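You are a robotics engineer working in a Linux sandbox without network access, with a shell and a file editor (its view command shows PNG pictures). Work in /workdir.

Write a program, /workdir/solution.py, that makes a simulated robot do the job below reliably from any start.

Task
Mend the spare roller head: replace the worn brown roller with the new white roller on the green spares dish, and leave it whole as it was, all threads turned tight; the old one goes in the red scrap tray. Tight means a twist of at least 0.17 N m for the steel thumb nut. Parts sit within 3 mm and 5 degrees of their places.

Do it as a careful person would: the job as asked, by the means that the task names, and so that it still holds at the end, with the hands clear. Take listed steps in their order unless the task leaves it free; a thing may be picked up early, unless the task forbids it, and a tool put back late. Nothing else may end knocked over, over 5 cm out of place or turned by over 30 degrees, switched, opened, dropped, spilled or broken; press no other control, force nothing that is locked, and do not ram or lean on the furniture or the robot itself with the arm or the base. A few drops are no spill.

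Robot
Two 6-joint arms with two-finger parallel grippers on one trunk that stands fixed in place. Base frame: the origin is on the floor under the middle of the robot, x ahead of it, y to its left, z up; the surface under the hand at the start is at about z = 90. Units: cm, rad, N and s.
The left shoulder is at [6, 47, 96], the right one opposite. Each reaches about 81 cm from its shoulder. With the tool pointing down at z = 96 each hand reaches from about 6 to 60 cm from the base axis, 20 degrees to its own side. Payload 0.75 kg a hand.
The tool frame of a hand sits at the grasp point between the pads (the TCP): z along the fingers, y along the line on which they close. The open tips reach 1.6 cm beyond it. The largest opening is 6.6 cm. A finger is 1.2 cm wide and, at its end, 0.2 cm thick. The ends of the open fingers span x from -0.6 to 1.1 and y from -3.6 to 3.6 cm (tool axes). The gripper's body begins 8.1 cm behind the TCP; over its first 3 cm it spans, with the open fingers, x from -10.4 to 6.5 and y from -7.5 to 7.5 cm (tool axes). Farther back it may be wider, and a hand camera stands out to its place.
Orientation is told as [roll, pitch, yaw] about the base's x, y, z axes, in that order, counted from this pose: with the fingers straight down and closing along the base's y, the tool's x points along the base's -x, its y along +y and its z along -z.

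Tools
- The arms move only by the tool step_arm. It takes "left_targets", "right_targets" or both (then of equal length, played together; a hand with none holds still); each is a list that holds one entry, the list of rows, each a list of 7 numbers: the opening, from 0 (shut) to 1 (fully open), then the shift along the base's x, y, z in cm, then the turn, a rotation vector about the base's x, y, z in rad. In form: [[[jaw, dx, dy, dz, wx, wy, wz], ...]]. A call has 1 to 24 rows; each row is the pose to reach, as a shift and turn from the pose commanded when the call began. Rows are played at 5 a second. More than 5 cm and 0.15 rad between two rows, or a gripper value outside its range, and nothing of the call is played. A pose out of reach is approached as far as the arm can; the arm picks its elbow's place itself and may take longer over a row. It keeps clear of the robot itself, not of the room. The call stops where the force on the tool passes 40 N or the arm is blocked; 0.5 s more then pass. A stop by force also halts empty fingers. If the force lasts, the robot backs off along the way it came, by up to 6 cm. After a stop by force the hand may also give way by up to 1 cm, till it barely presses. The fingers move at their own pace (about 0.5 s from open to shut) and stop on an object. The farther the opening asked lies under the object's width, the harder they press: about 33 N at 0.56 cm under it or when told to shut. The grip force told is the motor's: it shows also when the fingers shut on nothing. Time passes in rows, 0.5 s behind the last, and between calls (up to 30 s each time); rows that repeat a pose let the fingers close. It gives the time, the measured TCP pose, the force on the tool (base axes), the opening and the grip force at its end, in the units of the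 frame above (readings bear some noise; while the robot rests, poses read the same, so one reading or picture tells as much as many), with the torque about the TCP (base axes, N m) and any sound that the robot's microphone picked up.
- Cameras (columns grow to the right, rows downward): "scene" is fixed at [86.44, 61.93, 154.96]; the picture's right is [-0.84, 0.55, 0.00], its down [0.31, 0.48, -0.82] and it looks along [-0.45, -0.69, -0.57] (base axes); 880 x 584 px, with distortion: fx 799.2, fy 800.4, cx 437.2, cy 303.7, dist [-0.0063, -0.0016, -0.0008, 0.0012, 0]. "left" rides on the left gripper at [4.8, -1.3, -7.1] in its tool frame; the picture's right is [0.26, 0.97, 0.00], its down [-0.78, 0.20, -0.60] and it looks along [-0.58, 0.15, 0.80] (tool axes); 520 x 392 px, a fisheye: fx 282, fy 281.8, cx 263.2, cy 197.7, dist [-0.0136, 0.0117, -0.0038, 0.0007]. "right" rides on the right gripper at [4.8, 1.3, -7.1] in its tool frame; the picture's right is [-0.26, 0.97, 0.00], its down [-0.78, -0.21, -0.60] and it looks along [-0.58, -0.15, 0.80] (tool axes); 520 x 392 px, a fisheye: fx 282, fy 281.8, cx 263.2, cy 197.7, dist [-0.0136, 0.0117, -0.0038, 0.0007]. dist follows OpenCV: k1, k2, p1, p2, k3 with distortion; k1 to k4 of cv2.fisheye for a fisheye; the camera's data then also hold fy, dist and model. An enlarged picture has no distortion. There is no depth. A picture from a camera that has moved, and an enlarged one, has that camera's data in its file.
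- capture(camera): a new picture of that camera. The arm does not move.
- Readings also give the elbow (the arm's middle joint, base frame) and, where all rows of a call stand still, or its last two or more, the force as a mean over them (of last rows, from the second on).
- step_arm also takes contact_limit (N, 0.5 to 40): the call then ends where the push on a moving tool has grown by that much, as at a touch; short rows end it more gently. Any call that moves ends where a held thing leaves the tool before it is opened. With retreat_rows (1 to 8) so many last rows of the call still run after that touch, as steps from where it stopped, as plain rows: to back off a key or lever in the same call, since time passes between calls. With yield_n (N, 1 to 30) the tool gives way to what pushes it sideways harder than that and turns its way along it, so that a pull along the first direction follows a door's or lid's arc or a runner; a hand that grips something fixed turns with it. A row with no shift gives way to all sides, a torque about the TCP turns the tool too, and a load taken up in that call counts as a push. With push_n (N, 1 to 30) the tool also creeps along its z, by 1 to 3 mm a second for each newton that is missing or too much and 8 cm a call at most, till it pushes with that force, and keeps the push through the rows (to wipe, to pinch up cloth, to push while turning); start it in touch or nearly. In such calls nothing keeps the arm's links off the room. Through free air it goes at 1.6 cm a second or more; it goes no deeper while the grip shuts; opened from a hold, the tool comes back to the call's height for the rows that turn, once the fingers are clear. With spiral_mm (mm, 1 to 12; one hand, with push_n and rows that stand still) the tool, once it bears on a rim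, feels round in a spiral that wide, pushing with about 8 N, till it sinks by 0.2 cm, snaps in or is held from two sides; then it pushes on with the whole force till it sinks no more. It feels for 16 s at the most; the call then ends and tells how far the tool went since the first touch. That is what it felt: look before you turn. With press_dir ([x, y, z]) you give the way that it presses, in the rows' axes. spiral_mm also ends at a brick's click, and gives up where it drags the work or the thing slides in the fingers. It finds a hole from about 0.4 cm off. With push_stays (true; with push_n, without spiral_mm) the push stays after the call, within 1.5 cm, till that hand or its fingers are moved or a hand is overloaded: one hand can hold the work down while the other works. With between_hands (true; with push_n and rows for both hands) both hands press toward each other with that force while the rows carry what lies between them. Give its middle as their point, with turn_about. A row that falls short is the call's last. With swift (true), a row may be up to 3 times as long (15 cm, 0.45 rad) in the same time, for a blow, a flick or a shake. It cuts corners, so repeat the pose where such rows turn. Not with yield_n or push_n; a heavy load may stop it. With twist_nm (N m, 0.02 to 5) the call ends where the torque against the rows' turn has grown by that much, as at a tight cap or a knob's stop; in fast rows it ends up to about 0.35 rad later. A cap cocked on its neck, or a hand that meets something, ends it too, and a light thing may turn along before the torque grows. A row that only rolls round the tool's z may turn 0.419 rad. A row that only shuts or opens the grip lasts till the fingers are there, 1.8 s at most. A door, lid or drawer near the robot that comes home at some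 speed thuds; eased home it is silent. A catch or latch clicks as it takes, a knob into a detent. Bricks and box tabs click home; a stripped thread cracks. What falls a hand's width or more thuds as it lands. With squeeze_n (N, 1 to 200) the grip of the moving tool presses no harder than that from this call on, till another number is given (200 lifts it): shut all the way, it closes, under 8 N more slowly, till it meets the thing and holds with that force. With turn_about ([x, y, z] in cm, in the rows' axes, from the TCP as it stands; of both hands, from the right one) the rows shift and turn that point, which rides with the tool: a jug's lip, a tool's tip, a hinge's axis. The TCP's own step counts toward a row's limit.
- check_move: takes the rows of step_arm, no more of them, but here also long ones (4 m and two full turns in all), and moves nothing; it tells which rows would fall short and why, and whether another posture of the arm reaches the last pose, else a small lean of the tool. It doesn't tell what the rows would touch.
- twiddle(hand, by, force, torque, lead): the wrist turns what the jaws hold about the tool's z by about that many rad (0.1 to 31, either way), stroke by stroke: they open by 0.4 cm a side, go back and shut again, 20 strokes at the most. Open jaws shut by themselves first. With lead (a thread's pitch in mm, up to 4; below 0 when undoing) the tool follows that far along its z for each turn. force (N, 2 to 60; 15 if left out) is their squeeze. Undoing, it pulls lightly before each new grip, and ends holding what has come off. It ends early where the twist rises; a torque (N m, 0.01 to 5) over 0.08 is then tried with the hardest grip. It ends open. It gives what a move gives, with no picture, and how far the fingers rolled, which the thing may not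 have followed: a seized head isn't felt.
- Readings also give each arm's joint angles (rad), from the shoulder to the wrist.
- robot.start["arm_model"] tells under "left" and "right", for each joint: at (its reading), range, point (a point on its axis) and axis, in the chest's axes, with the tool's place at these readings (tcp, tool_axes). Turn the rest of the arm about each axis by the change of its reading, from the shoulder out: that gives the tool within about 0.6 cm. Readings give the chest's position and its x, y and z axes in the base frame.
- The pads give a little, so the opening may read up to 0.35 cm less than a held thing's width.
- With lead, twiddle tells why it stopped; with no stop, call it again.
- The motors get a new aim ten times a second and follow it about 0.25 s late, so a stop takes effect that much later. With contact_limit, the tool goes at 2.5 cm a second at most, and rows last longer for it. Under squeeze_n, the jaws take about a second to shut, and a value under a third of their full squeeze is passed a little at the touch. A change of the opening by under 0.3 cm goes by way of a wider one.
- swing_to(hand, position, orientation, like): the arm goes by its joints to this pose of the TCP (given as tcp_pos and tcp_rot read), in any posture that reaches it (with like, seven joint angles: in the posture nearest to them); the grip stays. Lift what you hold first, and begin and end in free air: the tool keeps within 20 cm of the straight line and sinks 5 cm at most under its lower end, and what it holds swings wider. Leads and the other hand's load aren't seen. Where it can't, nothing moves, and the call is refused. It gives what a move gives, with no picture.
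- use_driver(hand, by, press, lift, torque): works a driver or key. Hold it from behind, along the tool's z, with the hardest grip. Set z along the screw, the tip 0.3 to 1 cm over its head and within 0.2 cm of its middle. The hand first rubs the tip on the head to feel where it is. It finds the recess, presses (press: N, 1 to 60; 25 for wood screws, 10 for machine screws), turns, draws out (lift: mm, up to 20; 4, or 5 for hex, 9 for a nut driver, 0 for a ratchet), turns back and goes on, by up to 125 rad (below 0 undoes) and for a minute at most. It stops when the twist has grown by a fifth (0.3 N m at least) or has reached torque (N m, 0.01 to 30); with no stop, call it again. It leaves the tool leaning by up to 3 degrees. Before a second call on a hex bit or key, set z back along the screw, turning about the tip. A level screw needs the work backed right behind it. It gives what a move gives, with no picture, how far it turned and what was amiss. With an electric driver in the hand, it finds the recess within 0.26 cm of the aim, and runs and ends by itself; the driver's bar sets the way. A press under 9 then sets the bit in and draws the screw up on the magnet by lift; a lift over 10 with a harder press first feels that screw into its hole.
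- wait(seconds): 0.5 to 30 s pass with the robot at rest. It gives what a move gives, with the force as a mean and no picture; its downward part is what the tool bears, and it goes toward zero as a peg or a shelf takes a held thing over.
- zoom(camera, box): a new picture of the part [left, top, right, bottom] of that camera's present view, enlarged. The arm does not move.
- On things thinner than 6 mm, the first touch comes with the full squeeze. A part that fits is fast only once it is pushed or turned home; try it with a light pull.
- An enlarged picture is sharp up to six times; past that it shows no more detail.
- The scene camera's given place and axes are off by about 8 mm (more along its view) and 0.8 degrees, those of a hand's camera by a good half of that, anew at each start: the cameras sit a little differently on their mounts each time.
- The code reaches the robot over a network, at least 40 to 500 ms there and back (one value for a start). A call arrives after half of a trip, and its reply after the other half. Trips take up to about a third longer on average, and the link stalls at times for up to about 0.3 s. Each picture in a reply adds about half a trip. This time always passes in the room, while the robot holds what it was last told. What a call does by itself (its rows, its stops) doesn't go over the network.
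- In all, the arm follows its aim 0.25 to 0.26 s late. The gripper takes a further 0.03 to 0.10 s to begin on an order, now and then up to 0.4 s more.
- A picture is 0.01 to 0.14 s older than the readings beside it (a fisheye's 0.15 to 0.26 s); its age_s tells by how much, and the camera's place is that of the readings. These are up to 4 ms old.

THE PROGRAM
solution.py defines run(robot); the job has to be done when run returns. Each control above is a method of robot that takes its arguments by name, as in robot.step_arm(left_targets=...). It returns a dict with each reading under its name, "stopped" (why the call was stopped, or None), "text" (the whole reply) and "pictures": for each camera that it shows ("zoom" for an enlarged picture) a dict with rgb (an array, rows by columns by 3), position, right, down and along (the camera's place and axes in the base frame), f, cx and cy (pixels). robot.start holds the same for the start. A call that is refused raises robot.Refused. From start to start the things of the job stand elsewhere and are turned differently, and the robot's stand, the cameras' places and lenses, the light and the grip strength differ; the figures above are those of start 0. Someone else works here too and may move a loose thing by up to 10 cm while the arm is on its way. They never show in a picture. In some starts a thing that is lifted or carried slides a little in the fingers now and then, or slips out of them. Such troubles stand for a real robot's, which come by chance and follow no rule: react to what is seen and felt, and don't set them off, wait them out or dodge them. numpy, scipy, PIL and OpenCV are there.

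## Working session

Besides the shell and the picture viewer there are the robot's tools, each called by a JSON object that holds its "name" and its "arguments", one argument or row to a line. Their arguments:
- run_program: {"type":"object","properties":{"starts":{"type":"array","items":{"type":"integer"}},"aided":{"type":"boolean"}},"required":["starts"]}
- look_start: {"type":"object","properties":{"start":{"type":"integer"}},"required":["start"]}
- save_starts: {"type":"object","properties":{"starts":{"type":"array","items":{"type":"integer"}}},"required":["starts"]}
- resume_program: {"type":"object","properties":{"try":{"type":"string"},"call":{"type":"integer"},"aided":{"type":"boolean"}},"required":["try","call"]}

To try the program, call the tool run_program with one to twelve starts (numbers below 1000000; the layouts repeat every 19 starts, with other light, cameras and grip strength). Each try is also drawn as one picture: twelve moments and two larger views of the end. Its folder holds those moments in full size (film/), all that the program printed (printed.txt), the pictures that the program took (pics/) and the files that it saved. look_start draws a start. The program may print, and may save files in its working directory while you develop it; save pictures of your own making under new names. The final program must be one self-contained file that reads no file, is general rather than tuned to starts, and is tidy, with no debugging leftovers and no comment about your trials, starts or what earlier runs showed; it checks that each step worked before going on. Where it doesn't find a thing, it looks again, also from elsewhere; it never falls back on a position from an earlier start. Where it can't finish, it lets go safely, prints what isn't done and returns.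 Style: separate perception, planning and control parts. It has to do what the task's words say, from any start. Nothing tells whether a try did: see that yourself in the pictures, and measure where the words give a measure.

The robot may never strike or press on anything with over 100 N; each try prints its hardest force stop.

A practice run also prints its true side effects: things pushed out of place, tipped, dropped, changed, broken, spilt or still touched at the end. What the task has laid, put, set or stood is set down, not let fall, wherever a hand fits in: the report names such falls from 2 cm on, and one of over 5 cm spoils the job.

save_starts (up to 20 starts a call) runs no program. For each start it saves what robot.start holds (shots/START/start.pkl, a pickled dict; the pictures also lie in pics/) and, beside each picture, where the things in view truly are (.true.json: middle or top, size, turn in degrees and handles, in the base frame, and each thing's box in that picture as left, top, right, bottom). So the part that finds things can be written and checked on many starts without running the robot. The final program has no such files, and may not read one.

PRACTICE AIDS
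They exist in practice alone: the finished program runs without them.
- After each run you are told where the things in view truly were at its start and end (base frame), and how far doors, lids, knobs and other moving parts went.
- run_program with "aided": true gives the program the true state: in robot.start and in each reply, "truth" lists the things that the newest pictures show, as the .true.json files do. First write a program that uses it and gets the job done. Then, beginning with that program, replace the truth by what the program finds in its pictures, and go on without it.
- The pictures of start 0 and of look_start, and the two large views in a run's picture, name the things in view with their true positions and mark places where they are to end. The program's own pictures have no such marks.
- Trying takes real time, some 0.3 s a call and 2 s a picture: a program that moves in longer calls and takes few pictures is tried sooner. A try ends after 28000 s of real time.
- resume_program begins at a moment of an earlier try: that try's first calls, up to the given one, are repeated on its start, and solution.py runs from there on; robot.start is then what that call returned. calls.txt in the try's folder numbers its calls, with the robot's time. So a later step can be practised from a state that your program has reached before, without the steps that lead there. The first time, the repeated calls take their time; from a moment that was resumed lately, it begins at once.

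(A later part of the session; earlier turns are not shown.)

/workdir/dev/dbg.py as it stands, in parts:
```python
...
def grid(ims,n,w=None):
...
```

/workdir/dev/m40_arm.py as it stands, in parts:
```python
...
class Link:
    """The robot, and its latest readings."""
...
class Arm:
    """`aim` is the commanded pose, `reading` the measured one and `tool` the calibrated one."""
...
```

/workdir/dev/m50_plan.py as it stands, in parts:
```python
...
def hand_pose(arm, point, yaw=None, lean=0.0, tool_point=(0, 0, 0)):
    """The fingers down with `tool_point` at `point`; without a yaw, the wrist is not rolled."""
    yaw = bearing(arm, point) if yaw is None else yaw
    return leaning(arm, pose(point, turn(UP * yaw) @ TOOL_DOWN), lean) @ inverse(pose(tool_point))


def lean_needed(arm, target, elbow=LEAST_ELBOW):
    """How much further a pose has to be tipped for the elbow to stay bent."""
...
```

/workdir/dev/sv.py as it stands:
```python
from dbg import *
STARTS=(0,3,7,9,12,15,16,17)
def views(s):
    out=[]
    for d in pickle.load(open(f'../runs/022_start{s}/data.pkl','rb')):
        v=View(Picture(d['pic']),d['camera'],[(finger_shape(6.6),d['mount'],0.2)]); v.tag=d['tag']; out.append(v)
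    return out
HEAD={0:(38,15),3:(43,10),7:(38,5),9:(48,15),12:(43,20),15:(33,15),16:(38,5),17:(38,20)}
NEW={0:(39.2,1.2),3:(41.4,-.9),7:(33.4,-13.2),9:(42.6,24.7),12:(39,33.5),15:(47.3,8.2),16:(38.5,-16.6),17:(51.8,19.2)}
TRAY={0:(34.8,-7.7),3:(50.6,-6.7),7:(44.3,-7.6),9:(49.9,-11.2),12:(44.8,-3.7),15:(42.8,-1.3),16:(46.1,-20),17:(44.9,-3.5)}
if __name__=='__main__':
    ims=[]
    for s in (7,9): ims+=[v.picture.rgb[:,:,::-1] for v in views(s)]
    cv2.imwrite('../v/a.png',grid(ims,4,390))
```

```bash
cd /workdir; cat tab.py; python3 tab.py; cat runs/022_start0/log.txt | cut -c1-200 | tail -40
```

```text
import json,pickle,sys
import numpy as np
for s in range(19):
    T={}
    for c in ['scene','left','right']:
        for t in json.load(open(f'shots/{s}/pics/000_{c}.true.json'))['things']:
            if 'centre' in t: T[(t['name'],tuple(t['centre']))]=t
    d=pickle.load(open(f'shots/{s}/start.pkl','rb'))
    print('---',s,d['left_tcp_pos'],d['right_tcp_pos'],d['pictures']['scene']['position'], d['arm_model']['left']['point'][1], d['chest position'])
    for (n,c),t in sorted(T.items()):
        if 'memory' in n or 'plug' in n: continue
        print('  ',n,c,t['size'],t['yaw'],t['tilt'])
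--- 0 [30.04, 18.92, 112.38] [28.0, -6.97, 112.21] [ 86.44  61.93 154.96] [6.0, 47.0, 0.0] [0.0, 0.01, 96.01]
   black rotor plate (38.0, 15.0, 96.8) [5.8, 5.8, 2.0] -90.0 0
   clear head cover (38.0, 15.0, 97.0) [13.2, 5.4, 0.9] -90.0 0
   green spares dish (32.5, 2.9, 90.4) [6.0, 6.0, 0.9] -85.0 0
   red scrap tray (34.8, -7.7, 91.2) [9.0, 7.0, 2.5] -96.0 0
   spare roller head (38.0, 15.0, 94.2) [13.5, 9.0, 8.4] -90.0 0
   steel thumb nut (38.0, 9.8, 98.2) [2.5, 2.5, 1.6] -90.0 0
   steel thumb nut (38.0, 20.2, 98.2) [2.5, 2.5, 1.6] -90.0 0
   white roller (39.1, 13.2, 94.7) [1.6, 1.6, 2.2] -90.0 0
   white roller (39.1, 16.8, 94.7) [1.6, 1.6, 2.2] -90.0 0
   white roller (39.2, 1.2, 91.1) [1.6, 1.6, 2.2] -51.0 0
   worn brown roller (35.9, 15.0, 94.7) [1.6, 1.6, 2.2] -90.0 0
--- 1 [27.93, 21.87, 112.41] [28.05, -6.91, 112.18] [ 88.61  42.   163.78] [6.0, 47.0, 0.0] [0.01, 0.0, 95.99]
   black rotor plate (33.0, 15.0, 96.8) [5.8, 5.8, 2.0] -90.0 0
   clear head cover (33.0, 15.0, 97.0) [13.2, 5.4, 0.9] -90.0 0
   green spares dish (31.1, 2.1, 90.4) [6.0, 6.0, 0.9] -116.0 0
   red scrap tray (35.2, -10.1, 91.2) [9.0, 7.0, 2.5] -76.0 0
   spare roller head (33.0, 15.0, 94.2) [13.5, 9.0, 8.4] -90.0 0
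   steel thumb nut (33.0, 9.8, 98.2) [2.5, 2.5, 1.6] -90.0 0
   steel thumb nut (33.0, 20.2, 98.2) [2.5, 2.5, 1.6] -90.0 0
   white roller (34.1, 13.2, 94.7) [1.6, 1.6, 2.2] -90.0 0
   white roller (34.1, 16.8, 94.7) [1.6, 1.6, 2.2] -90.0 0
   white roller (42.8, 0.3, 91.1) [1.6, 1.6, 2.2] 45.0 0
   worn brown roller (30.9, 15.0, 94.7) [1.6, 1.6, 2.2] -90.0 0
--- 2 [34.81, 29.83, 112.36] [28.6, -4.41, 112.14] [ 55.2   72.21 154.1 ] [6.0, 47.0, 0.0] [-0.02, 0.01, 96.01]
   black rotor plate (33.0, 15.0, 96.8) [5.8, 5.8, 2.0] -90.0 0
   clear head cover (33.0, 15.0, 97.0) [13.2, 5.4, 0.9] -90.0 0
   flow cell (66.8, 27.2, 94.3) [7.0, 9.6, 8.6] -112.0 0
   green spares dish (29.5, 2.5, 90.4) [6.0, 6.0, 0.9] -90.0 0
   red scrap tray (42.6, -8.2, 91.2) [9.0, 7.0, 2.5] -70.0 0
   spare roller head (33.0, 15.0, 94.2) [13.5, 9.0, 8.4] -90.0 0
   steel thumb nut (33.0, 9.8, 98.2) [2.5, 2.5, 1.6] -90.0 0
   steel thumb nut (33.0, 20.2, 98.2) [2.5, 2.5, 1.6] -90.0 0
   white roller (34.1, 16.8, 94.7) [1.6, 1.6, 2.2] -90.0 0
   white roller (36.3, 2.5, 91.1) [1.6, 1.6, 2.2] -154.0 0
   worn brown roller (30.9, 15.0, 94.7) [1.6, 1.6, 2.2] -90.0 0
--- 3 [29.43, 19.74, 112.33] [27.05, -10.22, 112.26] [  4.34 -60.15 121.86] [6.0, 47.0, 0.0] [-0.0, 0.02, 96.01]
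   black rotor plate (43.0, 10.0, 96.8) [5.8, 5.8, 2.0] -90.0 0
   clear head cover (43.0, 10.0, 97.0) [13.2, 5.4, 0.9] -90.0 0
   green spares dish (39.1, -8.5, 90.4) [6.0, 6.0, 0.9] -91.0 0
   red scrap tray (50.6, -6.7, 91.2) [9.0, 7.0, 2.5] -119.0 0
   spare roller head (43.0, 10.0, 94.2) [13.5, 9.0, 8.4] -90.0 0
   steel thumb nut (43.0, 4.8, 98.2) [2.5, 2.5, 1.6] -90.0 0
   steel thumb nut (43.0, 15.2, 98.2) [2.5, 2.5, 1.6] -90.0 0
   white roller (41.4, -0.9, 91.1) [1.6, 1.6, 2.2] 18.0 0
   white roller (44.1, 8.2, 94.7) [1.6, 1.6, 2.2] -90.0 0
   white roller (44.1, 11.8, 94.7) [1.6, 1.6, 2.2] -90.0 0
   worn brown roller (40.9, 10.0, 94.7) [1.6, 1.6, 2.2] -90.0 0
--- 4 [27.03, 10.6, 112.2] [27.48, -8.93, 112.22] [ 16.43  -2.69 184.97] [6.0, 47.0, 0.0] [-0.01, 0.01, 96.01]
   black rotor plate (38.0, 5.0, 96.8) [5.8, 5.8, 2.0] -90.0 0
   clear head cover (38.0, 5.0, 97.0) [13.2, 5.4, 0.9] -90.0 0
   green spares dish (37.0, -7.7, 90.4) [6.0, 6.0, 0.9] -101.0 0
   red scrap tray (37.4, -17.9, 91.2) [9.0, 7.0, 2.5] -90.0 0
   spare roller head (38.0, 5.0, 94.2) [13.5, 9.0, 8.4] -90.0 0
   steel thumb nut (38.0, -0.2, 98.2) [2.5, 2.5, 1.6] -90.0 0
   steel thumb nut (38.0, 10.2, 98.2) [2.5, 2.5, 1.6] -90.0 0
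   white roller (49.3, 10.4, 91.1) [1.6, 1.6, 2.2] 84.0 0
   worn brown roller (35.9, 5.0, 94.7) [1.6, 1.6, 2.2] -90.0 0
--- 5 [30.78, 28.46, 114.6] [30.01, -46.95, 115.6] [ 30.56  82.62 190.92] [6.0, 47.0, 0.0] [-0.0, -0.01, 96.0]
   black rotor plate (48.0, 20.0, 96.8) [5.8, 5.8, 2.0] -90.0 0
   clear head cover (48.0, 20.0, 97.0) [13.2, 5.4, 0.9] -90.0 0
   green spares dish (45.3, 7.8, 90.4) [6.0, 6.0, 0.9] -86.0 0
   red scrap tray (50.7, -3.1, 91.2) [9.0, 7.0, 2.5] -86.0 0
   spare roller head (48.0, 20.0, 94.2) [13.5, 9.0, 8.4] -90.0 0
   steel thumb nut (48.0, 14.8, 98.2) [2.5, 2.5, 1.6] -90.0 0
   steel thumb nut (48.0, 25.2, 98.2) [2.5, 2.5, 1.6] -90.0 0
   white roller (52.9, 7.2, 91.1) [1.6, 1.6, 2.2] 156.0 0
   worn brown roller (45.9, 20.0, 94.7) [1.6, 1.6, 2.2] -90.0 0
--- 6 [26.01, 12.89, 115.4] [27.82, -7.85, 112.18] [ 83.93  73.88 123.62] [6.0, 47.0, 0.0] [-0.01, 0.01, 96.0]
   black rotor plate (43.0, 10.0, 96.8) [5.8, 5.8, 2.0] -90.0 0
   clear head cover (43.0, 10.0, 97.0) [13.2, 5.4, 0.9] -90.0 0
   green spares dish (39.6, -6.2, 90.4) [6.0, 6.0, 0.9] -84.0 0
   red scrap tray (49.3, -10.1, 91.2) [9.0, 7.0, 2.5] -101.0 0
   spare roller head (43.0, 10.0, 94.2) [13.5, 9.0, 8.4] -90.0 0
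   steel thumb nut (43.0, 4.8, 98.2) [2.5, 2.5, 1.6] -90.0 0
   steel thumb nut (43.0, 15.2, 98.2) [2.5, 2.5, 1.6] -90.0 0
   white roller (44.1, 8.2, 94.7) [1.6, 1.6, 2.2] -90.0 0
   white roller (44.1, 11.8, 94.7) [1.6, 1.6, 2.2] -90.0 0
   white roller (53.4, 11.9, 91.1) [1.6, 1.6, 2.2] 167.0 0
   worn brown roller (40.9, 10.0, 94.7) [1.6, 1.6, 2.2] -90.0 0
--- 7 [26.15, 12.49, 112.3] [25.81, -13.07, 112.29] [-13.49 -99.98 134.86] [6.0, 47.0, 0.0] [0.02, 0.02, 95.99]
   black rotor plate (38.0, 5.0, 96.8) [5.8, 5.8, 2.0] -90.0 0
   clear head cover (38.0, 5.0, 97.0) [13.2, 5.4, 0.9] -90.0 0
   green spares dish (34.5, -7.5, 90.4) [6.0, 6.0, 0.9] -90.0 0
   red scrap tray (44.3, -7.6, 91.2) [9.0, 7.0, 2.5] 171.0 0
   spare roller head (38.0, 5.0, 94.2) [13.5, 9.0, 8.4] -90.0 0
   steel thumb nut (38.0, -0.2, 98.2) [2.5, 2.5, 1.6] -90.0 0
   steel thumb nut (38.0, 10.2, 98.2) [2.5, 2.5, 1.6] -90.0 0
   white roller (33.4, -13.2, 91.1) [1.6, 1.6, 2.2] 141.0 0
   white roller (39.1, 3.2, 94.7) [1.6, 1.6, 2.2] -90.0 0
   white roller (39.1, 6.8, 94.7) [1.6, 1.6, 2.2] -90.0 0
   worn brown roller (35.9, 5.0, 94.7) [1.6, 1.6, 2.2] -90.0 0
--- 8 [30.39, 18.23, 112.3] [28.93, -3.62, 112.11] [ 82.42  65.82 151.75] [6.0, 47.0, 0.0] [0.01, 0.01, 95.99]
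   black rotor plate (43.0, 10.0, 96.8) [5.8, 5.8, 2.0] -90.0 0
   clear head cover (43.0, 10.0, 97.0) [13.2, 5.4, 0.9] -90.0 0
   green spares dish (44.0, -2.1, 90.4) [6.0, 6.0, 0.9] -90.0 0
   red scrap tray (42.8, -13.9, 91.2) [9.0, 7.0, 2.5] -55.0 0
   spare roller head (43.0, 10.0, 94.2) [13.5, 9.0, 8.4] -90.0 0
   steel thumb nut (43.0, 4.8, 98.2) [2.5, 2.5, 1.6] -90.0 0
   steel thumb nut (43.0, 15.2, 98.2) [2.5, 2.5, 1.6] -90.0 0
   white roller (44.1, 8.2, 94.7) [1.6, 1.6, 2.2] -90.0 0
   white roller (44.1, 11.8, 94.7) [1.6, 1.6, 2.2] -90.0 0
   white roller (56.2, 19.2, 91.1) [1.6, 1.6, 2.2] -111.0 0
--- 9 [32.06, 26.97, 112.43] [30.03, -47.03, 115.62] [-23.6   33.26 123.53] [6.0, 47.0, 0.0] [-0.01, 0.0, 96.0]
   black rotor plate (48.0, 15.0, 96.8) [5.8, 5.8, 2.0] -90.0 0
   clear head cover (48.0, 15.0, 97.0) [13.2, 5.4, 0.9] -90.0 0
   green spares dish (46.5, 3.3, 90.4) [6.0, 6.0, 0.9] -97.0 0
   spare roller head (48.0, 15.0, 94.2) [13.5, 9.0, 8.4] -90.0 0
   steel thumb nut (48.0, 9.8, 98.2) [2.5, 2.5, 1.6] -90.0 0
   steel thumb nut (48.0, 20.2, 98.2) [2.5, 2.5, 1.6] -90.0 0
   white roller (42.6, 24.7, 91.1) [1.6, 1.6, 2.2] -114.0 0
   white roller (49.1, 13.2, 94.7) [1.6, 1.6, 2.2] -90.0 0
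   white roller (49.1, 16.8, 94.7) [1.6, 1.6, 2.2] -90.0 0
   worn brown roller (45.9, 15.0, 94.7) [1.6, 1.6, 2.2] -90.0 0
--- 10 [26.13, 12.55, 112.25] [27.16, -9.9, 112.23] [ 83.87  79.11 181.74] [6.0, 47.0, 0.0] [0.0, -0.0, 96.01]
   black rotor plate (33.0, 5.0, 96.8) [5.8, 5.8, 2.0] -90.0 0
   clear head cover (33.0, 5.0, 97.0) [13.2, 5.4, 0.9] -90.0 0
   green spares dish (27.7, -12.0, 90.4) [6.0, 6.0, 0.9] -89.0 0
   red scrap tray (42.1, -9.5, 91.2) [9.0, 7.0, 2.5] -101.0 0
   spare roller head (33.0, 5.0, 94.2) [13.5, 9.0, 8.4] -90.0 0
   steel thumb nut (33.0, -0.2, 98.2) [2.5, 2.5, 1.6] -90.0 0
   steel thumb nut (33.0, 10.2, 98.2) [2.5, 2.5, 1.6] -90.0 0
   white roller (34.1, 3.2, 94.7) [1.6, 1.6, 2.2] -90.0 0
   white roller (34.1, 6.8, 94.7) [1.6, 1.6, 2.2] -90.0 0
   white roller (48.5, 3.3, 91.1) [1.6, 1.6, 2.2] 56.0 0
   worn brown roller (30.9, 5.0, 94.7) [1.6, 1.6, 2.2] -90.0 0
--- 11 [28.76, 20.74, 115.42] [28.72, -4.46, 111.44] [102.42  44.66 163.65] [6.0, 47.0, 0.0] [-0.0, 0.01, 95.98]
   black rotor plate (48.0, 15.0, 96.8) [5.8, 5.8, 2.0] -90.0 0
   clear head cover (48.0, 15.0, 97.0) [13.2, 5.4, 0.9] -90.0 0
   green spares dish (53.1, 1.5, 90.4) [6.0, 6.0, 0.9] -111.0 0
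   red scrap tray (52.5, -10.4, 91.2) [9.0, 7.0, 2.5] -64.0 0
   spare roller head (48.0, 15.0, 94.2) [13.5, 9.0, 8.4] -90.0 0
   steel thumb nut (48.0, 9.8, 98.2) [2.5, 2.5, 1.6] -90.0 0
   steel thumb nut (48.0, 20.2, 98.2) [2.5, 2.5, 1.6] -90.0 0
   white roller (49.1, 13.2, 94.7) [1.6, 1.6, 2.2] -90.0 0
   white roller (49.1, 16.8, 94.7) [1.6, 1.6, 2.2] -90.0 0
   white roller (59.6, 25.3, 91.1) [1.6, 1.6, 2.2] -25.0 0
   worn brown roller (45.9, 15.0, 94.7) [1.6, 1.6, 2.2] -90.0 0
--- 12 [35.44, 41.08, 114.67] [30.03, -46.95, 115.62] [-18.95  28.2  211.73] [6.0, 47.0, 0.0] [-0.0, 0.02, 95.99]
   black rotor plate (43.0, 20.0, 96.8) [5.8, 5.8, 2.0] -90.0 0
   clear head cover (43.0, 20.0, 97.0) [13.2, 5.4, 0.9] -90.0 0
   green spares dish (46.8, 7.3, 90.4) [6.0, 6.0, 0.9] -63.0 0
   spare roller head (43.0, 20.0, 94.2) [13.5, 9.0, 8.4] -90.0 0
   steel thumb nut (43.0, 14.8, 98.2) [2.5, 2.5, 1.6] -90.0 0
   steel thumb nut (43.0, 25.2, 98.2) [2.5, 2.5, 1.6] -90.0 0
   white roller (39.0, 33.5, 91.1) [1.6, 1.6, 2.2] 112.0 0
   worn brown roller (40.9, 20.0, 94.7) [1.6, 1.6, 2.2] -90.0 0
--- 13 [31.0, 17.2, 112.32] [28.46, -4.94, 112.19] [ 70.98  40.24 174.59] [6.0, 47.0, 0.0] [-0.02, -0.0, 95.99]
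   black rotor plate (38.0, 10.0, 96.8) [5.8, 5.8, 2.0] -90.0 0
   clear head cover (38.0, 10.0, 97.0) [13.2, 5.4, 0.9] -90.0 0
   flow cell (71.8, 22.2, 94.3) [7.0, 9.6, 8.6] -112.0 0
   green spares dish (33.3, -7.0, 90.4) [6.0, 6.0, 0.9] -89.0 0
   red scrap tray (43.3, -12.4, 91.2) [9.0, 7.0, 2.5] -75.0 0
   spare roller head (38.0, 10.0, 94.2) [13.5, 9.0, 8.4] -90.0 0
   steel thumb nut (38.0, 4.8, 98.2) [2.5, 2.5, 1.6] -90.0 0
   steel thumb nut (38.0, 15.2, 98.2) [2.5, 2.5, 1.6] -90.0 0
   white roller (35.1, -0.3, 91.1) [1.6, 1.6, 2.2] -5.0 0
   white roller (39.1, 11.8, 94.7) [1.6, 1.6, 2.2] -90.0 0
   worn brown roller (35.9, 10.0, 94.7) [1.6, 1.6, 2.2] -90.0 0
--- 14 [28.98, 20.44, 114.76] [28.26, -6.12, 112.18] [ 20.3   -5.57 186.57] [6.0, 47.0, 0.0] [-0.02, -0.01, 96.01]
   black rotor plate (43.0, 15.0, 96.8) [5.8, 5.8, 2.0] -90.0 0
   clear head cover (43.0, 15.0, 97.0) [13.2, 5.4, 0.9] -90.0 0
   green spares dish (47.3, 0.1, 90.4) [6.0, 6.0, 0.9] -85.0 0
   red scrap tray (40.6, -10.5, 91.2) [9.0, 7.0, 2.5] -95.0 0
   spare roller head (43.0, 15.0, 94.2) [13.5, 9.0, 8.4] -90.0 0
   steel thumb nut (43.0, 9.8, 98.2) [2.5, 2.5, 1.6] -90.0 0
   steel thumb nut (43.0, 20.2, 98.2) [2.5, 2.5, 1.6] -90.0 0
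   white roller (39.1, 1.8, 91.1) [1.6, 1.6, 2.2] -67.0 0
   worn brown roller (40.9, 15.0, 94.7) [1.6, 1.6, 2.2] -90.0 0
--- 15 [28.51, 21.08, 115.96] [30.02, -47.03, 115.62] [ -5.58  25.46 167.87] [6.0, 47.0, 0.0] [-0.01, 0.0, 96.0]
   black rotor plate (33.0, 15.0, 96.8) [5.8, 5.8, 2.0] -90.0 0
   clear head cover (33.0, 15.0, 97.0) [13.2, 5.4, 0.9] -90.0 0
   green spares dish (32.5, -2.0, 90.4) [6.0, 6.0, 0.9] -99.0 0
   luer collar (72.0, 20.4, 113.6) [1.2, 1.2, 1.2] -92.0 163
   luer socket (72.1, 20.2, 114.5) [0.8, 0.8, 0.6] -92.0 163
   red scrap tray (42.8, -1.3, 91.2) [9.0, 7.0, 2.5] -66.0 0
   spare roller head (33.0, 15.0, 94.2) [13.5, 9.0, 8.4] -90.0 0
   steel thumb nut (33.0, 9.8, 98.2) [2.5, 2.5, 1.6] -90.0 0
   steel thumb nut (33.0, 20.2, 98.2) [2.5, 2.5, 1.6] -90.0 0
   white roller (47.3, 8.2, 91.1) [1.6, 1.6, 2.2] 112.0 0
   worn brown roller (30.9, 15.0, 94.7) [1.6, 1.6, 2.2] -90.0 0
--- 16 [27.69, 8.7, 112.25] [27.04, -10.35, 114.8] [ 25.72 -53.73 172.87] [6.0, 47.0, 0.0] [-0.0, -0.01, 95.99]
   black rotor plate (38.0, 5.0, 96.8) [5.8, 5.8, 2.0] -90.0 0
   clear head cover (38.0, 5.0, 97.0) [13.2, 5.4, 0.9] -90.0 0
   green spares dish (32.8, -7.0, 90.4) [6.0, 6.0, 0.9] -84.0 0
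   red scrap tray (46.1, -20.0, 91.2) [9.0, 7.0, 2.5] -101.0 0
   spare roller head (38.0, 5.0, 94.2) [13.5, 9.0, 8.4] -90.0 0
   steel thumb nut (38.0, -0.2, 98.2) [2.5, 2.5, 1.6] -90.0 0
   steel thumb nut (38.0, 10.2, 98.2) [2.5, 2.5, 1.6] -90.0 0
   white roller (38.5, -16.6, 91.1) [1.6, 1.6, 2.2] 98.0 0
   worn brown roller (35.9, 5.0, 94.7) [1.6, 1.6, 2.2] -90.0 0
--- 17 [38.11, 42.99, 112.39] [30.03, -47.06, 115.6] [-39.61  55.   182.5 ] [6.0, 47.0, 0.0] [-0.0, 0.0, 95.99]
   black rotor plate (38.0, 20.0, 96.8) [5.8, 5.8, 2.0] -90.0 0
   clear head cover (38.0, 20.0, 97.0) [13.2, 5.4, 0.9] -90.0 0
   slotted board rack (69.4, 45.3, 91.5) [16.9, 6.1, 3.1] -116.0 0
   spare roller head (38.0, 20.0, 94.2) [13.5, 9.0, 8.4] -90.0 0
   steel thumb nut (38.0, 14.8, 98.2) [2.5, 2.5, 1.6] -90.0 0
   steel thumb nut (38.0, 25.2, 98.2) [2.5, 2.5, 1.6] -90.0 0
   white roller (39.1, 21.8, 94.7) [1.6, 1.6, 2.2] -90.0 0
   white roller (51.8, 19.2, 91.1) [1.6, 1.6, 2.2] 137.0 0
   worn brown roller (35.9, 20.0, 94.7) [1.6, 1.6, 2.2] -90.0 0
--- 18 [31.1, 33.85, 112.49] [30.02, -47.02, 115.64] [103.25  37.97 164.07] [6.0, 47.0, 0.0] [-0.0, -0.01, 96.01]
   black rotor plate (43.0, 20.0, 96.8) [5.8, 5.8, 2.0] -90.0 0
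   clear head cover (43.0, 20.0, 97.0) [13.2, 5.4, 0.9] -90.0 0
   green spares dish (40.1, 5.2, 90.4) [6.0, 6.0, 0.9] -94.0 0
   spare roller head (43.0, 20.0, 94.2) [13.5, 9.0, 8.4] -90.0 0
   steel thumb nut (43.0, 14.8, 98.2) [2.5, 2.5, 1.6] -90.0 0
   steel thumb nut (43.0, 25.2, 98.2) [2.5, 2.5, 1.6] -90.0 0
   white roller (35.5, 20.4, 91.1) [1.6, 1.6, 2.2] 62.0 0
   white roller (44.1, 18.2, 94.7) [1.6, 1.6, 2.2] -90.0 0
   white roller (44.1, 21.8, 94.7) [1.6, 1.6, 2.2] -90.0 0
mount left 0.9595066908343444
   head sup 0.59 [0.02  0.286 0.14 ] [-0.242  2.485  0.366]
   head sup 0.51 [ 0.072  0.168 -0.163] [-0.35   0.007 -0.507]
   head sup 0.58 [-0.051  0.038 -0.032] [-0.013 -0.272 -0.068]
      s [ 0.045 -0.088 -0.398] [0.304 0.476 0.397] j2 1.52 [-14.481 -11.712] [11.463  8.001]
      s [ 0.004 -0.024  0.093] [-0.069  0.04   0.393] j2 1.52 [-17.044 -11.712] [11.481  8.001]
   settle 0.09652911942945662
      s [-0.037  0.059  0.015] [-0.637 -1.321  0.002] j2 1.52 [-17.044 -11.712] [11.481  8.001]
```

```bash
cd /workdir; python3 - <<'E'
import cv2,numpy as np
ims=[]
for s in range(19):
    im=cv2.imread(f'shots/{s}/pics/000_scene.png'); im=cv2.resize(im,(400,265),interpolation=cv2.INTER_AREA); cv2.putText(im,str(s),(3,18),0,0.7,(0,255,255),2); ims.append(im)
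ims.append(ims[0]*0)
cv2.imwrite('v/a.png',np.vstack([np.hstack(ims[i:i+4]) for i in range(0,20,4)]))
E
```

```text
(no output)
```

View /workdir/v/a.png

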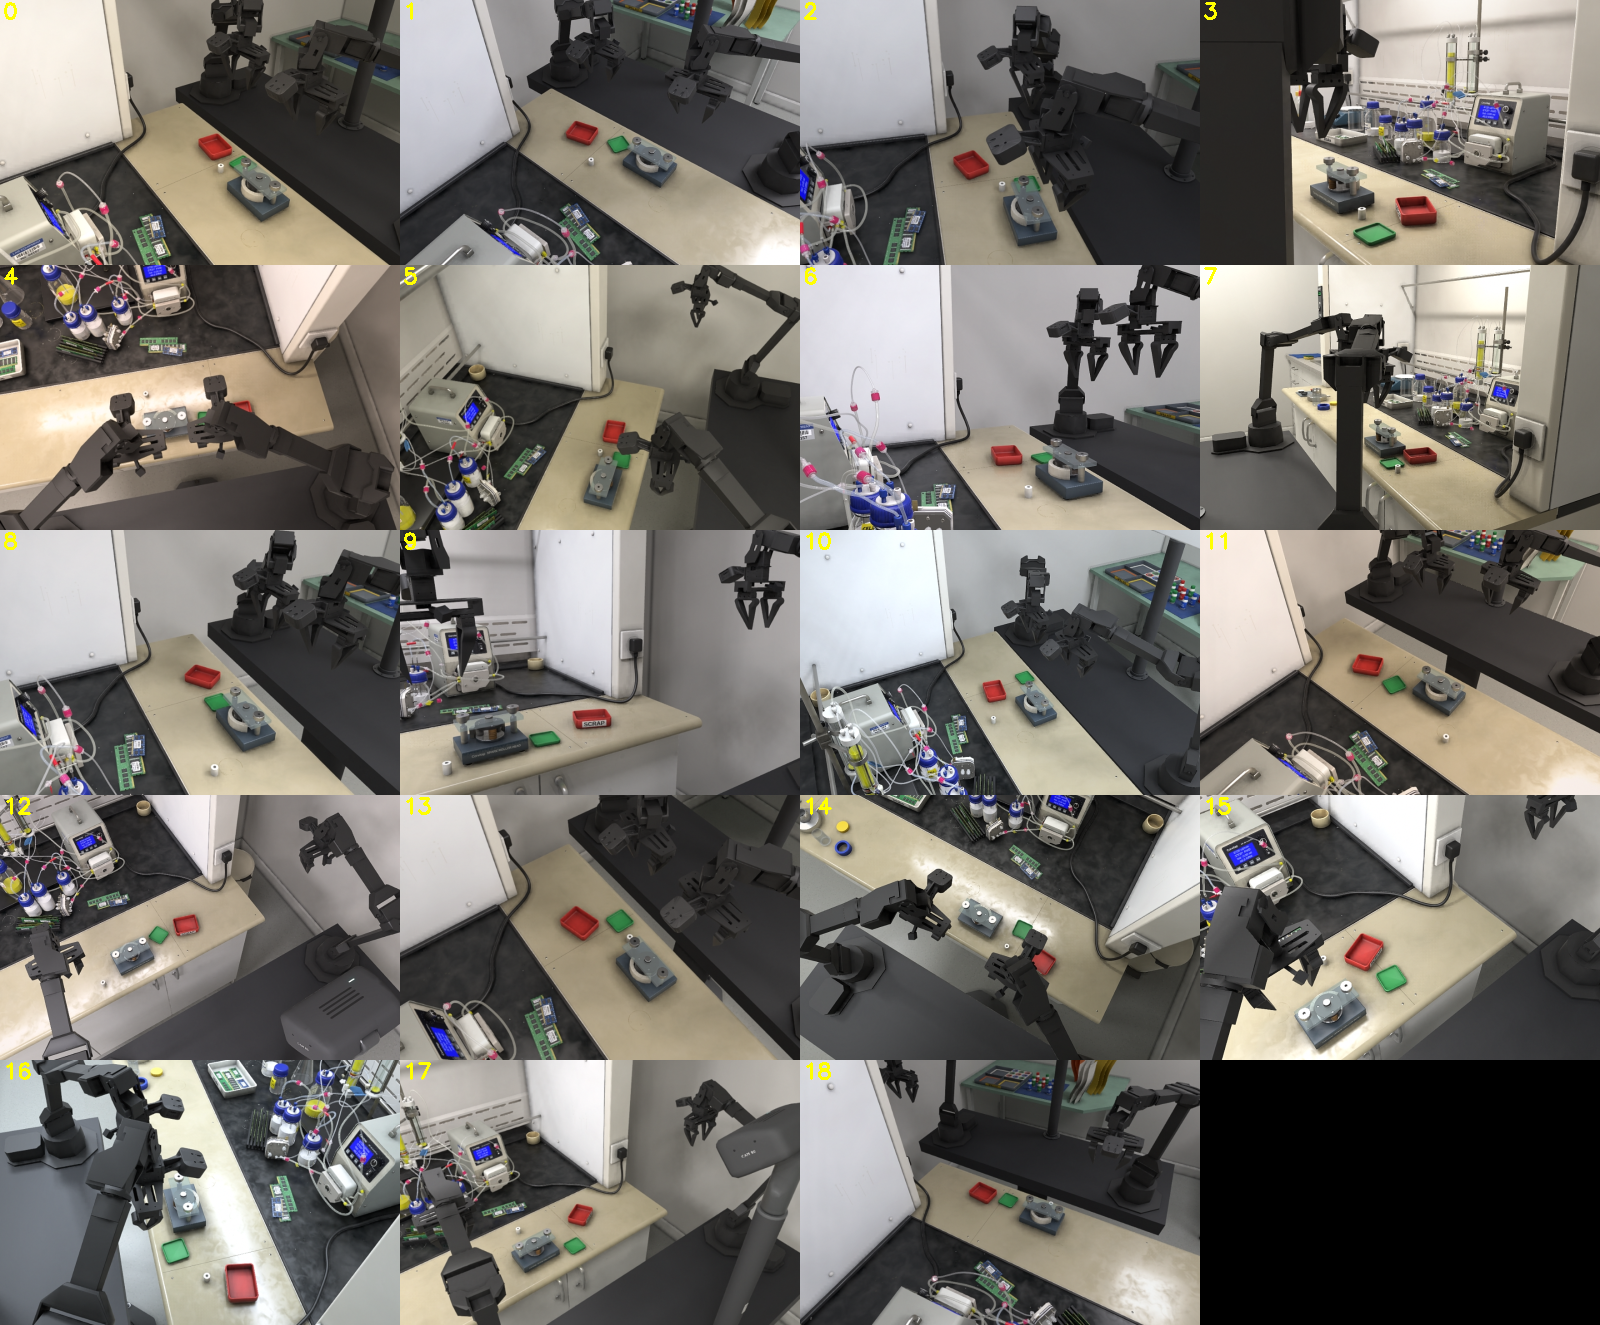

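```bash
cd /workdir/dev; cat > sv2.py <<'E'
from sv import *
ims=[]
for s in (0,7,9,15):
    V=views(s)
    for k in (0,1,2,3):
        v=V[k]; im=v.colours[:,:,::-1].copy(); im[~v.seen]//=4
        b=np.dstack([v.bare*255]*3).astype(np.uint8); b[~v.seen]=90
        ims.append(np.vstack([im[::-1,::-1],b[::-1,::-1]]))
cv2.imwrite('../v/a.png',grid(ims,4,390))
E
python3 sv2.py
```

```text
(no output)
```

View /workdir/v/a.png

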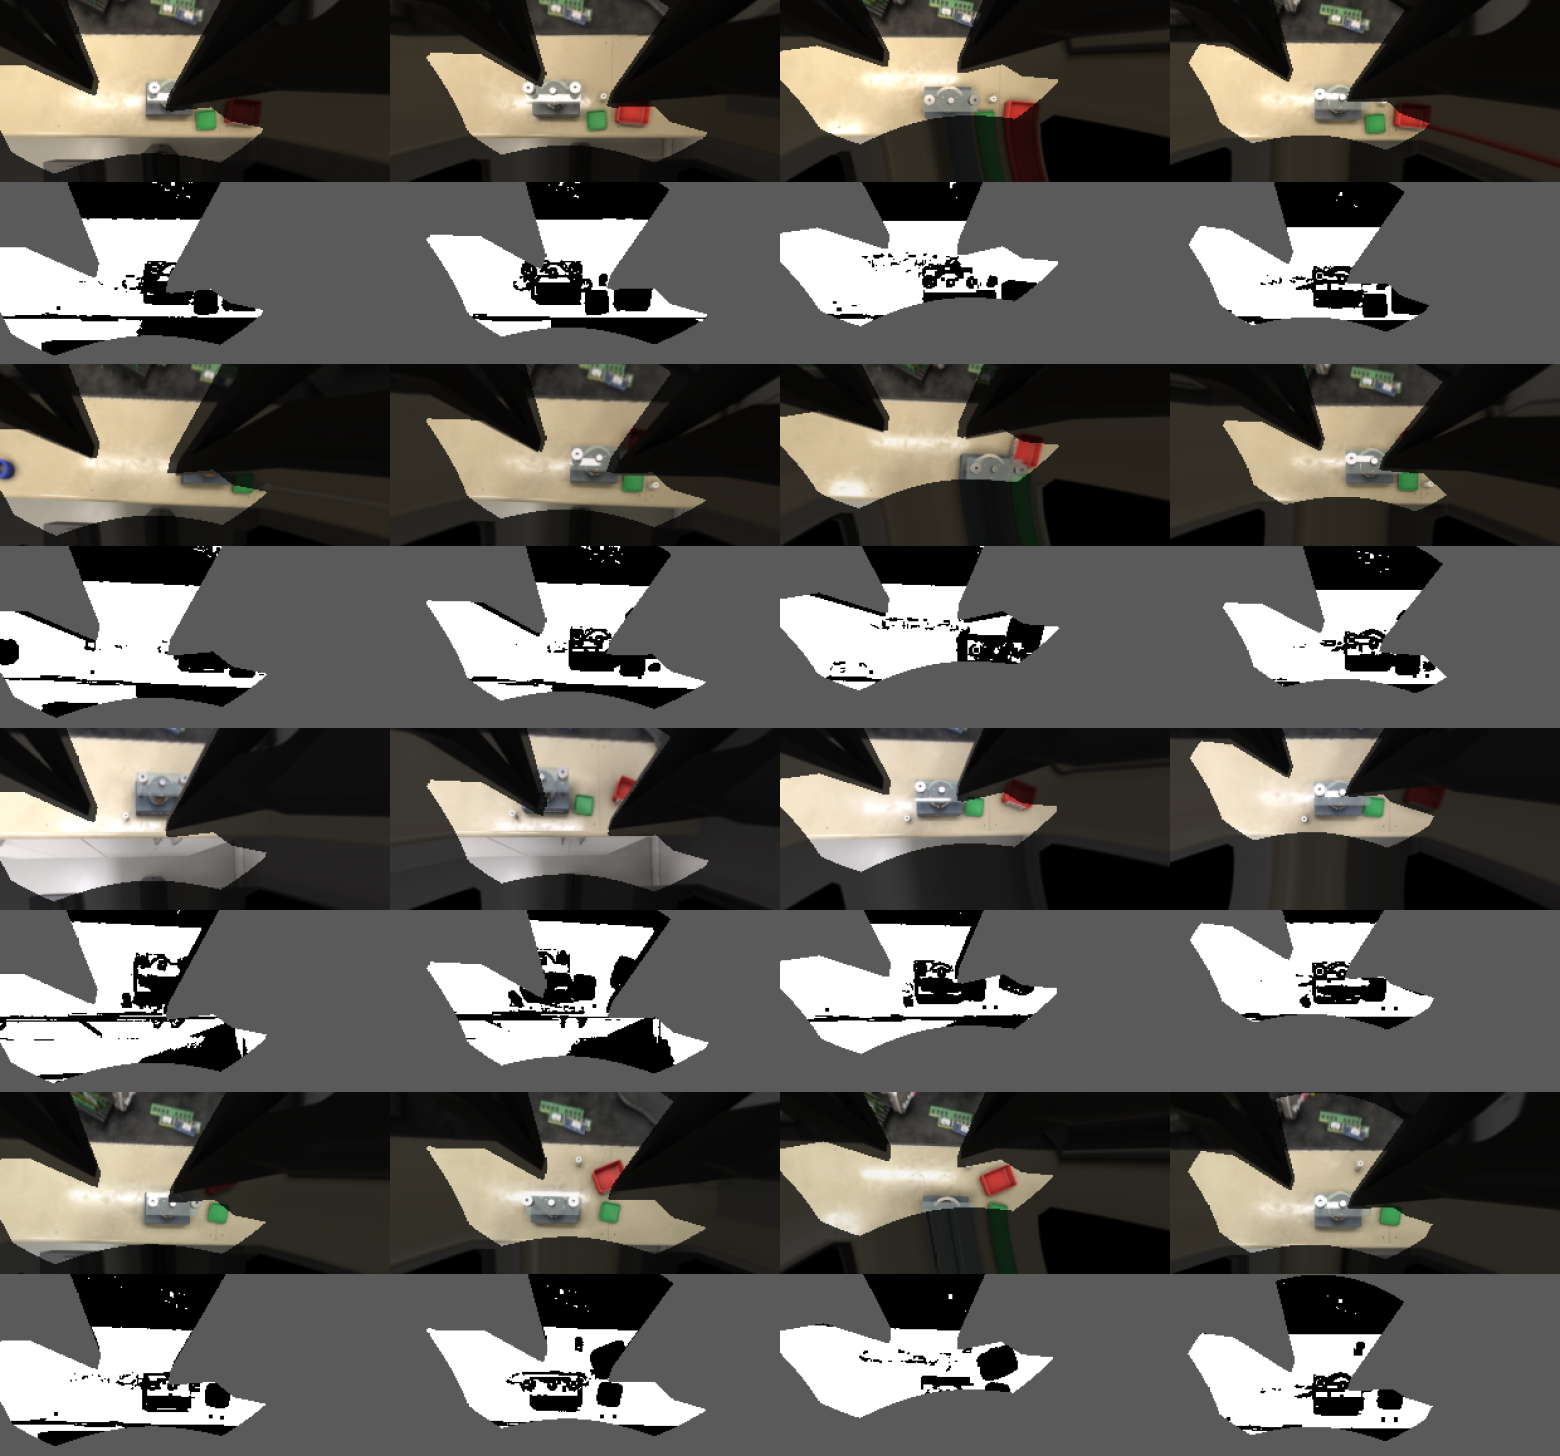

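```bash
cd /workdir/dev; cat > t2.py <<'E'
from dbg import *
class R: pass
r=R(); r.start=pickle.load(open('../shots/0/start.pkl','rb'))
a=Arm(Link(r),'left'); k=a.kinematics
print(k.shoulder,k.hand_length,k.span)
for d in (52,54.4,56.1,57,60,65,70,74):
    print(d,[ (z,[round(lean_needed(a,hand_pose(a,np.array([6+d*.6,47-d*.8,z]))
      ,e),2) for e in (.35,.5,.6,.8)]) for z in (92.5,99.4,101.5,103.2)])
E
python3 t2.py; grep -n "" ../runs/021_start10/log.txt | cut -c1-170 | tail -45
```

```text
[ 6.   47.01 96.01] 19.973527480142323 60.5830699897934
52 [(92.5, [np.float64(0.0), np.float64(0.0), np.float64(0.0), np.float64(0.0)]), (99.4, [np.float64(0.0), np.float64(0.0), np.float64(0.0), np.float64(0.07)]), (101.5, [np.float64(0.0), np.float64(0.0), np.float64(0.0), np.float64(0.12)]), (103.2, [np.float64(0.0), np.float64(0.0), np.float64(0.04), np.float64(0.16)])]
54.4 [(92.5, [np.float64(0.0), np.float64(0.0), np.float64(0.0), np.float64(0.06)]), (99.4, [np.float64(0.0), np.float64(0.03), np.float64(0.08), np.float64(0.18)]), (101.5, [np.float64(0.02), np.float64(0.08), np.float64(0.12), np.float64(0.23)]), (103.2, [np.float64(0.06), np.float64(0.12), np.float64(0.16), np.float64(0.27)])]
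56.1 [(92.5, [np.float64(0.0), np.float64(0.0), np.float64(0.04), np.float64(0.14)]), (99.4, [np.float64(0.06), np.float64(0.12), np.float64(0.16), np.float64(0.26)]), (101.5, [np.float64(0.11), np.float64(0.16), np.float64(0.2), np.float64(0.3)]), (103.2, [np.float64(0.15), np.float64(0.2), np.float64(0.24), np.float64(0.34)])]
57 [(92.5, [np.float64(0.0), np.float64(0.04), np.float64(0.08), np.float64(0.18)]), (99.4, [np.float64(0.1), np.float64(0.16), np.float64(0.2), np.float64(0.3)]), (101.5, [np.float64(0.15), np.float64(0.2), np.float64(0.24), np.float64(0.35)]), (103.2, [np.float64(0.19), np.float64(0.24), np.float64(0.28), np.float64(0.38)])]
60 [(92.5, [np.float64(0.14), np.float64(0.18), np.float64(0.22), np.float64(0.33)]), (99.4, [np.float64(0.25), np.float64(0.3), np.float64(0.34), np.float64(0.44)]), (101.5, [np.float64(0.29), np.float64(0.34), np.float64(0.38), np.float64(0.48)]), (103.2, [np.float64(0.32), np.float64(0.38), np.float64(0.42), np.float64(0.52)])]
65 [(92.5, [np.float64(0.38), np.float64(0.42), np.float64(0.46), np.float64(0.58)]), (99.4, [np.float64(0.48), np.float64(0.53), np.float64(0.57), np.float64(0.68)]), (101.5, [np.float64(0.52), np.float64(0.57), np.float64(0.61), np.float64(0.72)]), (103.2, [np.float64(0.56), np.float64(0.6), np.float64(0.64), np.float64(0.76)])]
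70 [(92.5, [np.float64(0.63), np.float64(0.68), np.float64(0.73), np.float64(0.86)]), (99.4, [np.float64(0.72), np.float64(0.78), np.float64(0.82), np.float64(0.96)]), (101.5, [np.float64(0.76), np.float64(0.82), np.float64(0.86), np.float64(0.99)]), (103.2, [np.float64(0.8), np.float64(0.85), np.float64(0.9), np.float64(1.02)])]
74 [(92.5, [np.float64(0.86), np.float64(0.92), np.float64(0.98), np.float64(1.17)]), (99.4, [np.float64(0.96), np.float64(1.02), np.float64(1.08), np.float64(1.2)]), (101.5, [np.float64(0.99), np.float64(1.06), np.float64(1.12), np.float64(1.2)]), (103.2, [np.float64(1.02), np.float64(1.09), np.float64(1.15), np.float64(1.2)])]
196:      s [ 0.001 -0.069 -0.689] [0.452 0.369 0.228] j2 0.23 [-25.725   4.117] [8.37  8.712]
197:      s [-0.052 -0.064  1.389] [-1.675 -0.593 -0.138] j2 0.26 [-49.633   4.117] [8.371 8.712]
198:      s [-0.029 -0.124 -1.001] [0.503 0.645 0.213] j2 0.24 [-59.562  60.75 ] [9.296 8.712]
199:      s [-0.059 -0.058 -0.475] [ 0.242  0.463 -0.074] j2 0.26 [-38.418  33.157] [9.296 8.712]
200:   hover [ 0.056  0.06   0.775 -0.004 -0.008 -0.005] felt [-0.142  0.308 -0.548  0.032  0.015 -0.008]
201:   went -0.035276254563243015 7.8872671844312805
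202:   stroke [ 0.142 -0.122 -0.081] 2.36 [0.7 0.3 2.6] [-0.15 -0.1   0.06] -2.79 None
203:      s [-2.179 -1.64  -0.007] [-1.122  1.673  0.012] j2 0.68 [-38.418  33.157] [9.296 8.712]
204:      s [-2.196 -1.621  0.013] [-0.894  1.188 -2.468] j2 0.68 [-25.107   3.485] [9.296 8.731]
205:      s [-2.021 -0.885 -0.068] [ 0.242  0.922 -2.   ] j2 0.64 [-23.666   3.01 ] [9.349 8.731]
206:      s [ 4.158  2.191 -0.133] [ 1.28  -1.361  4.584] j2 0.64 [-23.666   3.01 ] [9.349 8.731]
207:   truth#215 [('nut', [29.0, 17.0, 90.8], -19.0, 0), ('nut', [28.8, 0.7, 98.8], -24.0, 0)]
208:   stroke [-0.493 -0.141 -0.153] 0.0 [-3.2  9.3 -3.2] [-0.09 -0.01  0.04] -2.74 None
209:Traceback (most recent call last):
210:  File "solution.py", line 1197, in run
211:    try: steps[i]()
212:         ~~~~~~~~^^
213:  File "solution.py", line 1195, in <lambda>
214:    lambda:on(scene.new),lambda:on(scene.plate),lambda:on(scene.cover),lambda:nut_on(B),lambda:L.tighten(B),lambda:nut_on(A),lambda:L.tighten(A)]
215:                                                                              ~~~~~~^^^
216:  File "solution.py", line 1193, in nut_on
217:    def nut_on(n): L.take(n,L.nut_lean(n)); L.screw_on(n)
218:                                            ~~~~~~~~~~^^^
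219:  File "solution.py", line 1118, in screw_on
220:    self.wind_back(self.nut_pose(nut, height), WRIST_RANGE)
221:    ~~~~~~~~~~~~~~^^^^^^^^^^^^^^^^^^^^^^^^^^^^^^^^^^^^^^^^^
222:  File "solution.py", line 1081, in wind_back
223:    arm.move(aims, [arm.jaw] + [3.6] * (len(aims) - 1))
224:    ~~~~~~~~^^^^^^^^^^^^^^^^^^^^^^^^^^^^^^^^^^^^^^^^^^^
225:  File "solution.py", line 672, in move
226:    stopped = self.send(aims, jaws, **options)
227:  File "solution.py", line 664, in send
228:    stopped = self.link.call("step_arm", **{f"{self.side}_targets": [rows]}, **options)["stopped"]
229:              ~~~~~~~~~~~~~~^^^^^^^^^^^^^^^^^^^^^^^^^^^^^^^^^^^^^^^^^^^^^^^^^^^^^^^^^^^
230:  File "solution.py", line 1151, in _counted
231:    r=_call(self,name,**a)
232:  File "solution.py", line 558, in call
233:    reply = getattr(self.robot, name)(**arguments)
236:           ~~~~~~~~~~~~^^
239:Refused: row 3 steps farther than a row can; nothing moved
240:
```

```bash
cd /workdir; python3 - <<'E'
import cv2,numpy as np
def crop(s,b,k=4):
    im=cv2.imread(f'shots/{s}/pics/000_scene.png')[b[1]:b[3],b[0]:b[2]]
    im=(255*(im/255.)**0.5).astype(np.uint8)
    return cv2.resize(im,(500,500),interpolation=cv2.INTER_CUBIC)
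cv2.imwrite('v/a.png',np.vstack([np.hstack([crop(9,(680,0,880,200)),crop(6,(440,40,720,320)),crop(4,(180,230,400,450))]),np.hstack([crop(14,(200,130,400,330)),crop(12,(600,20,800,220)),crop(17,(580,20,780,220))])]))
E
```

```text
(no output)
```

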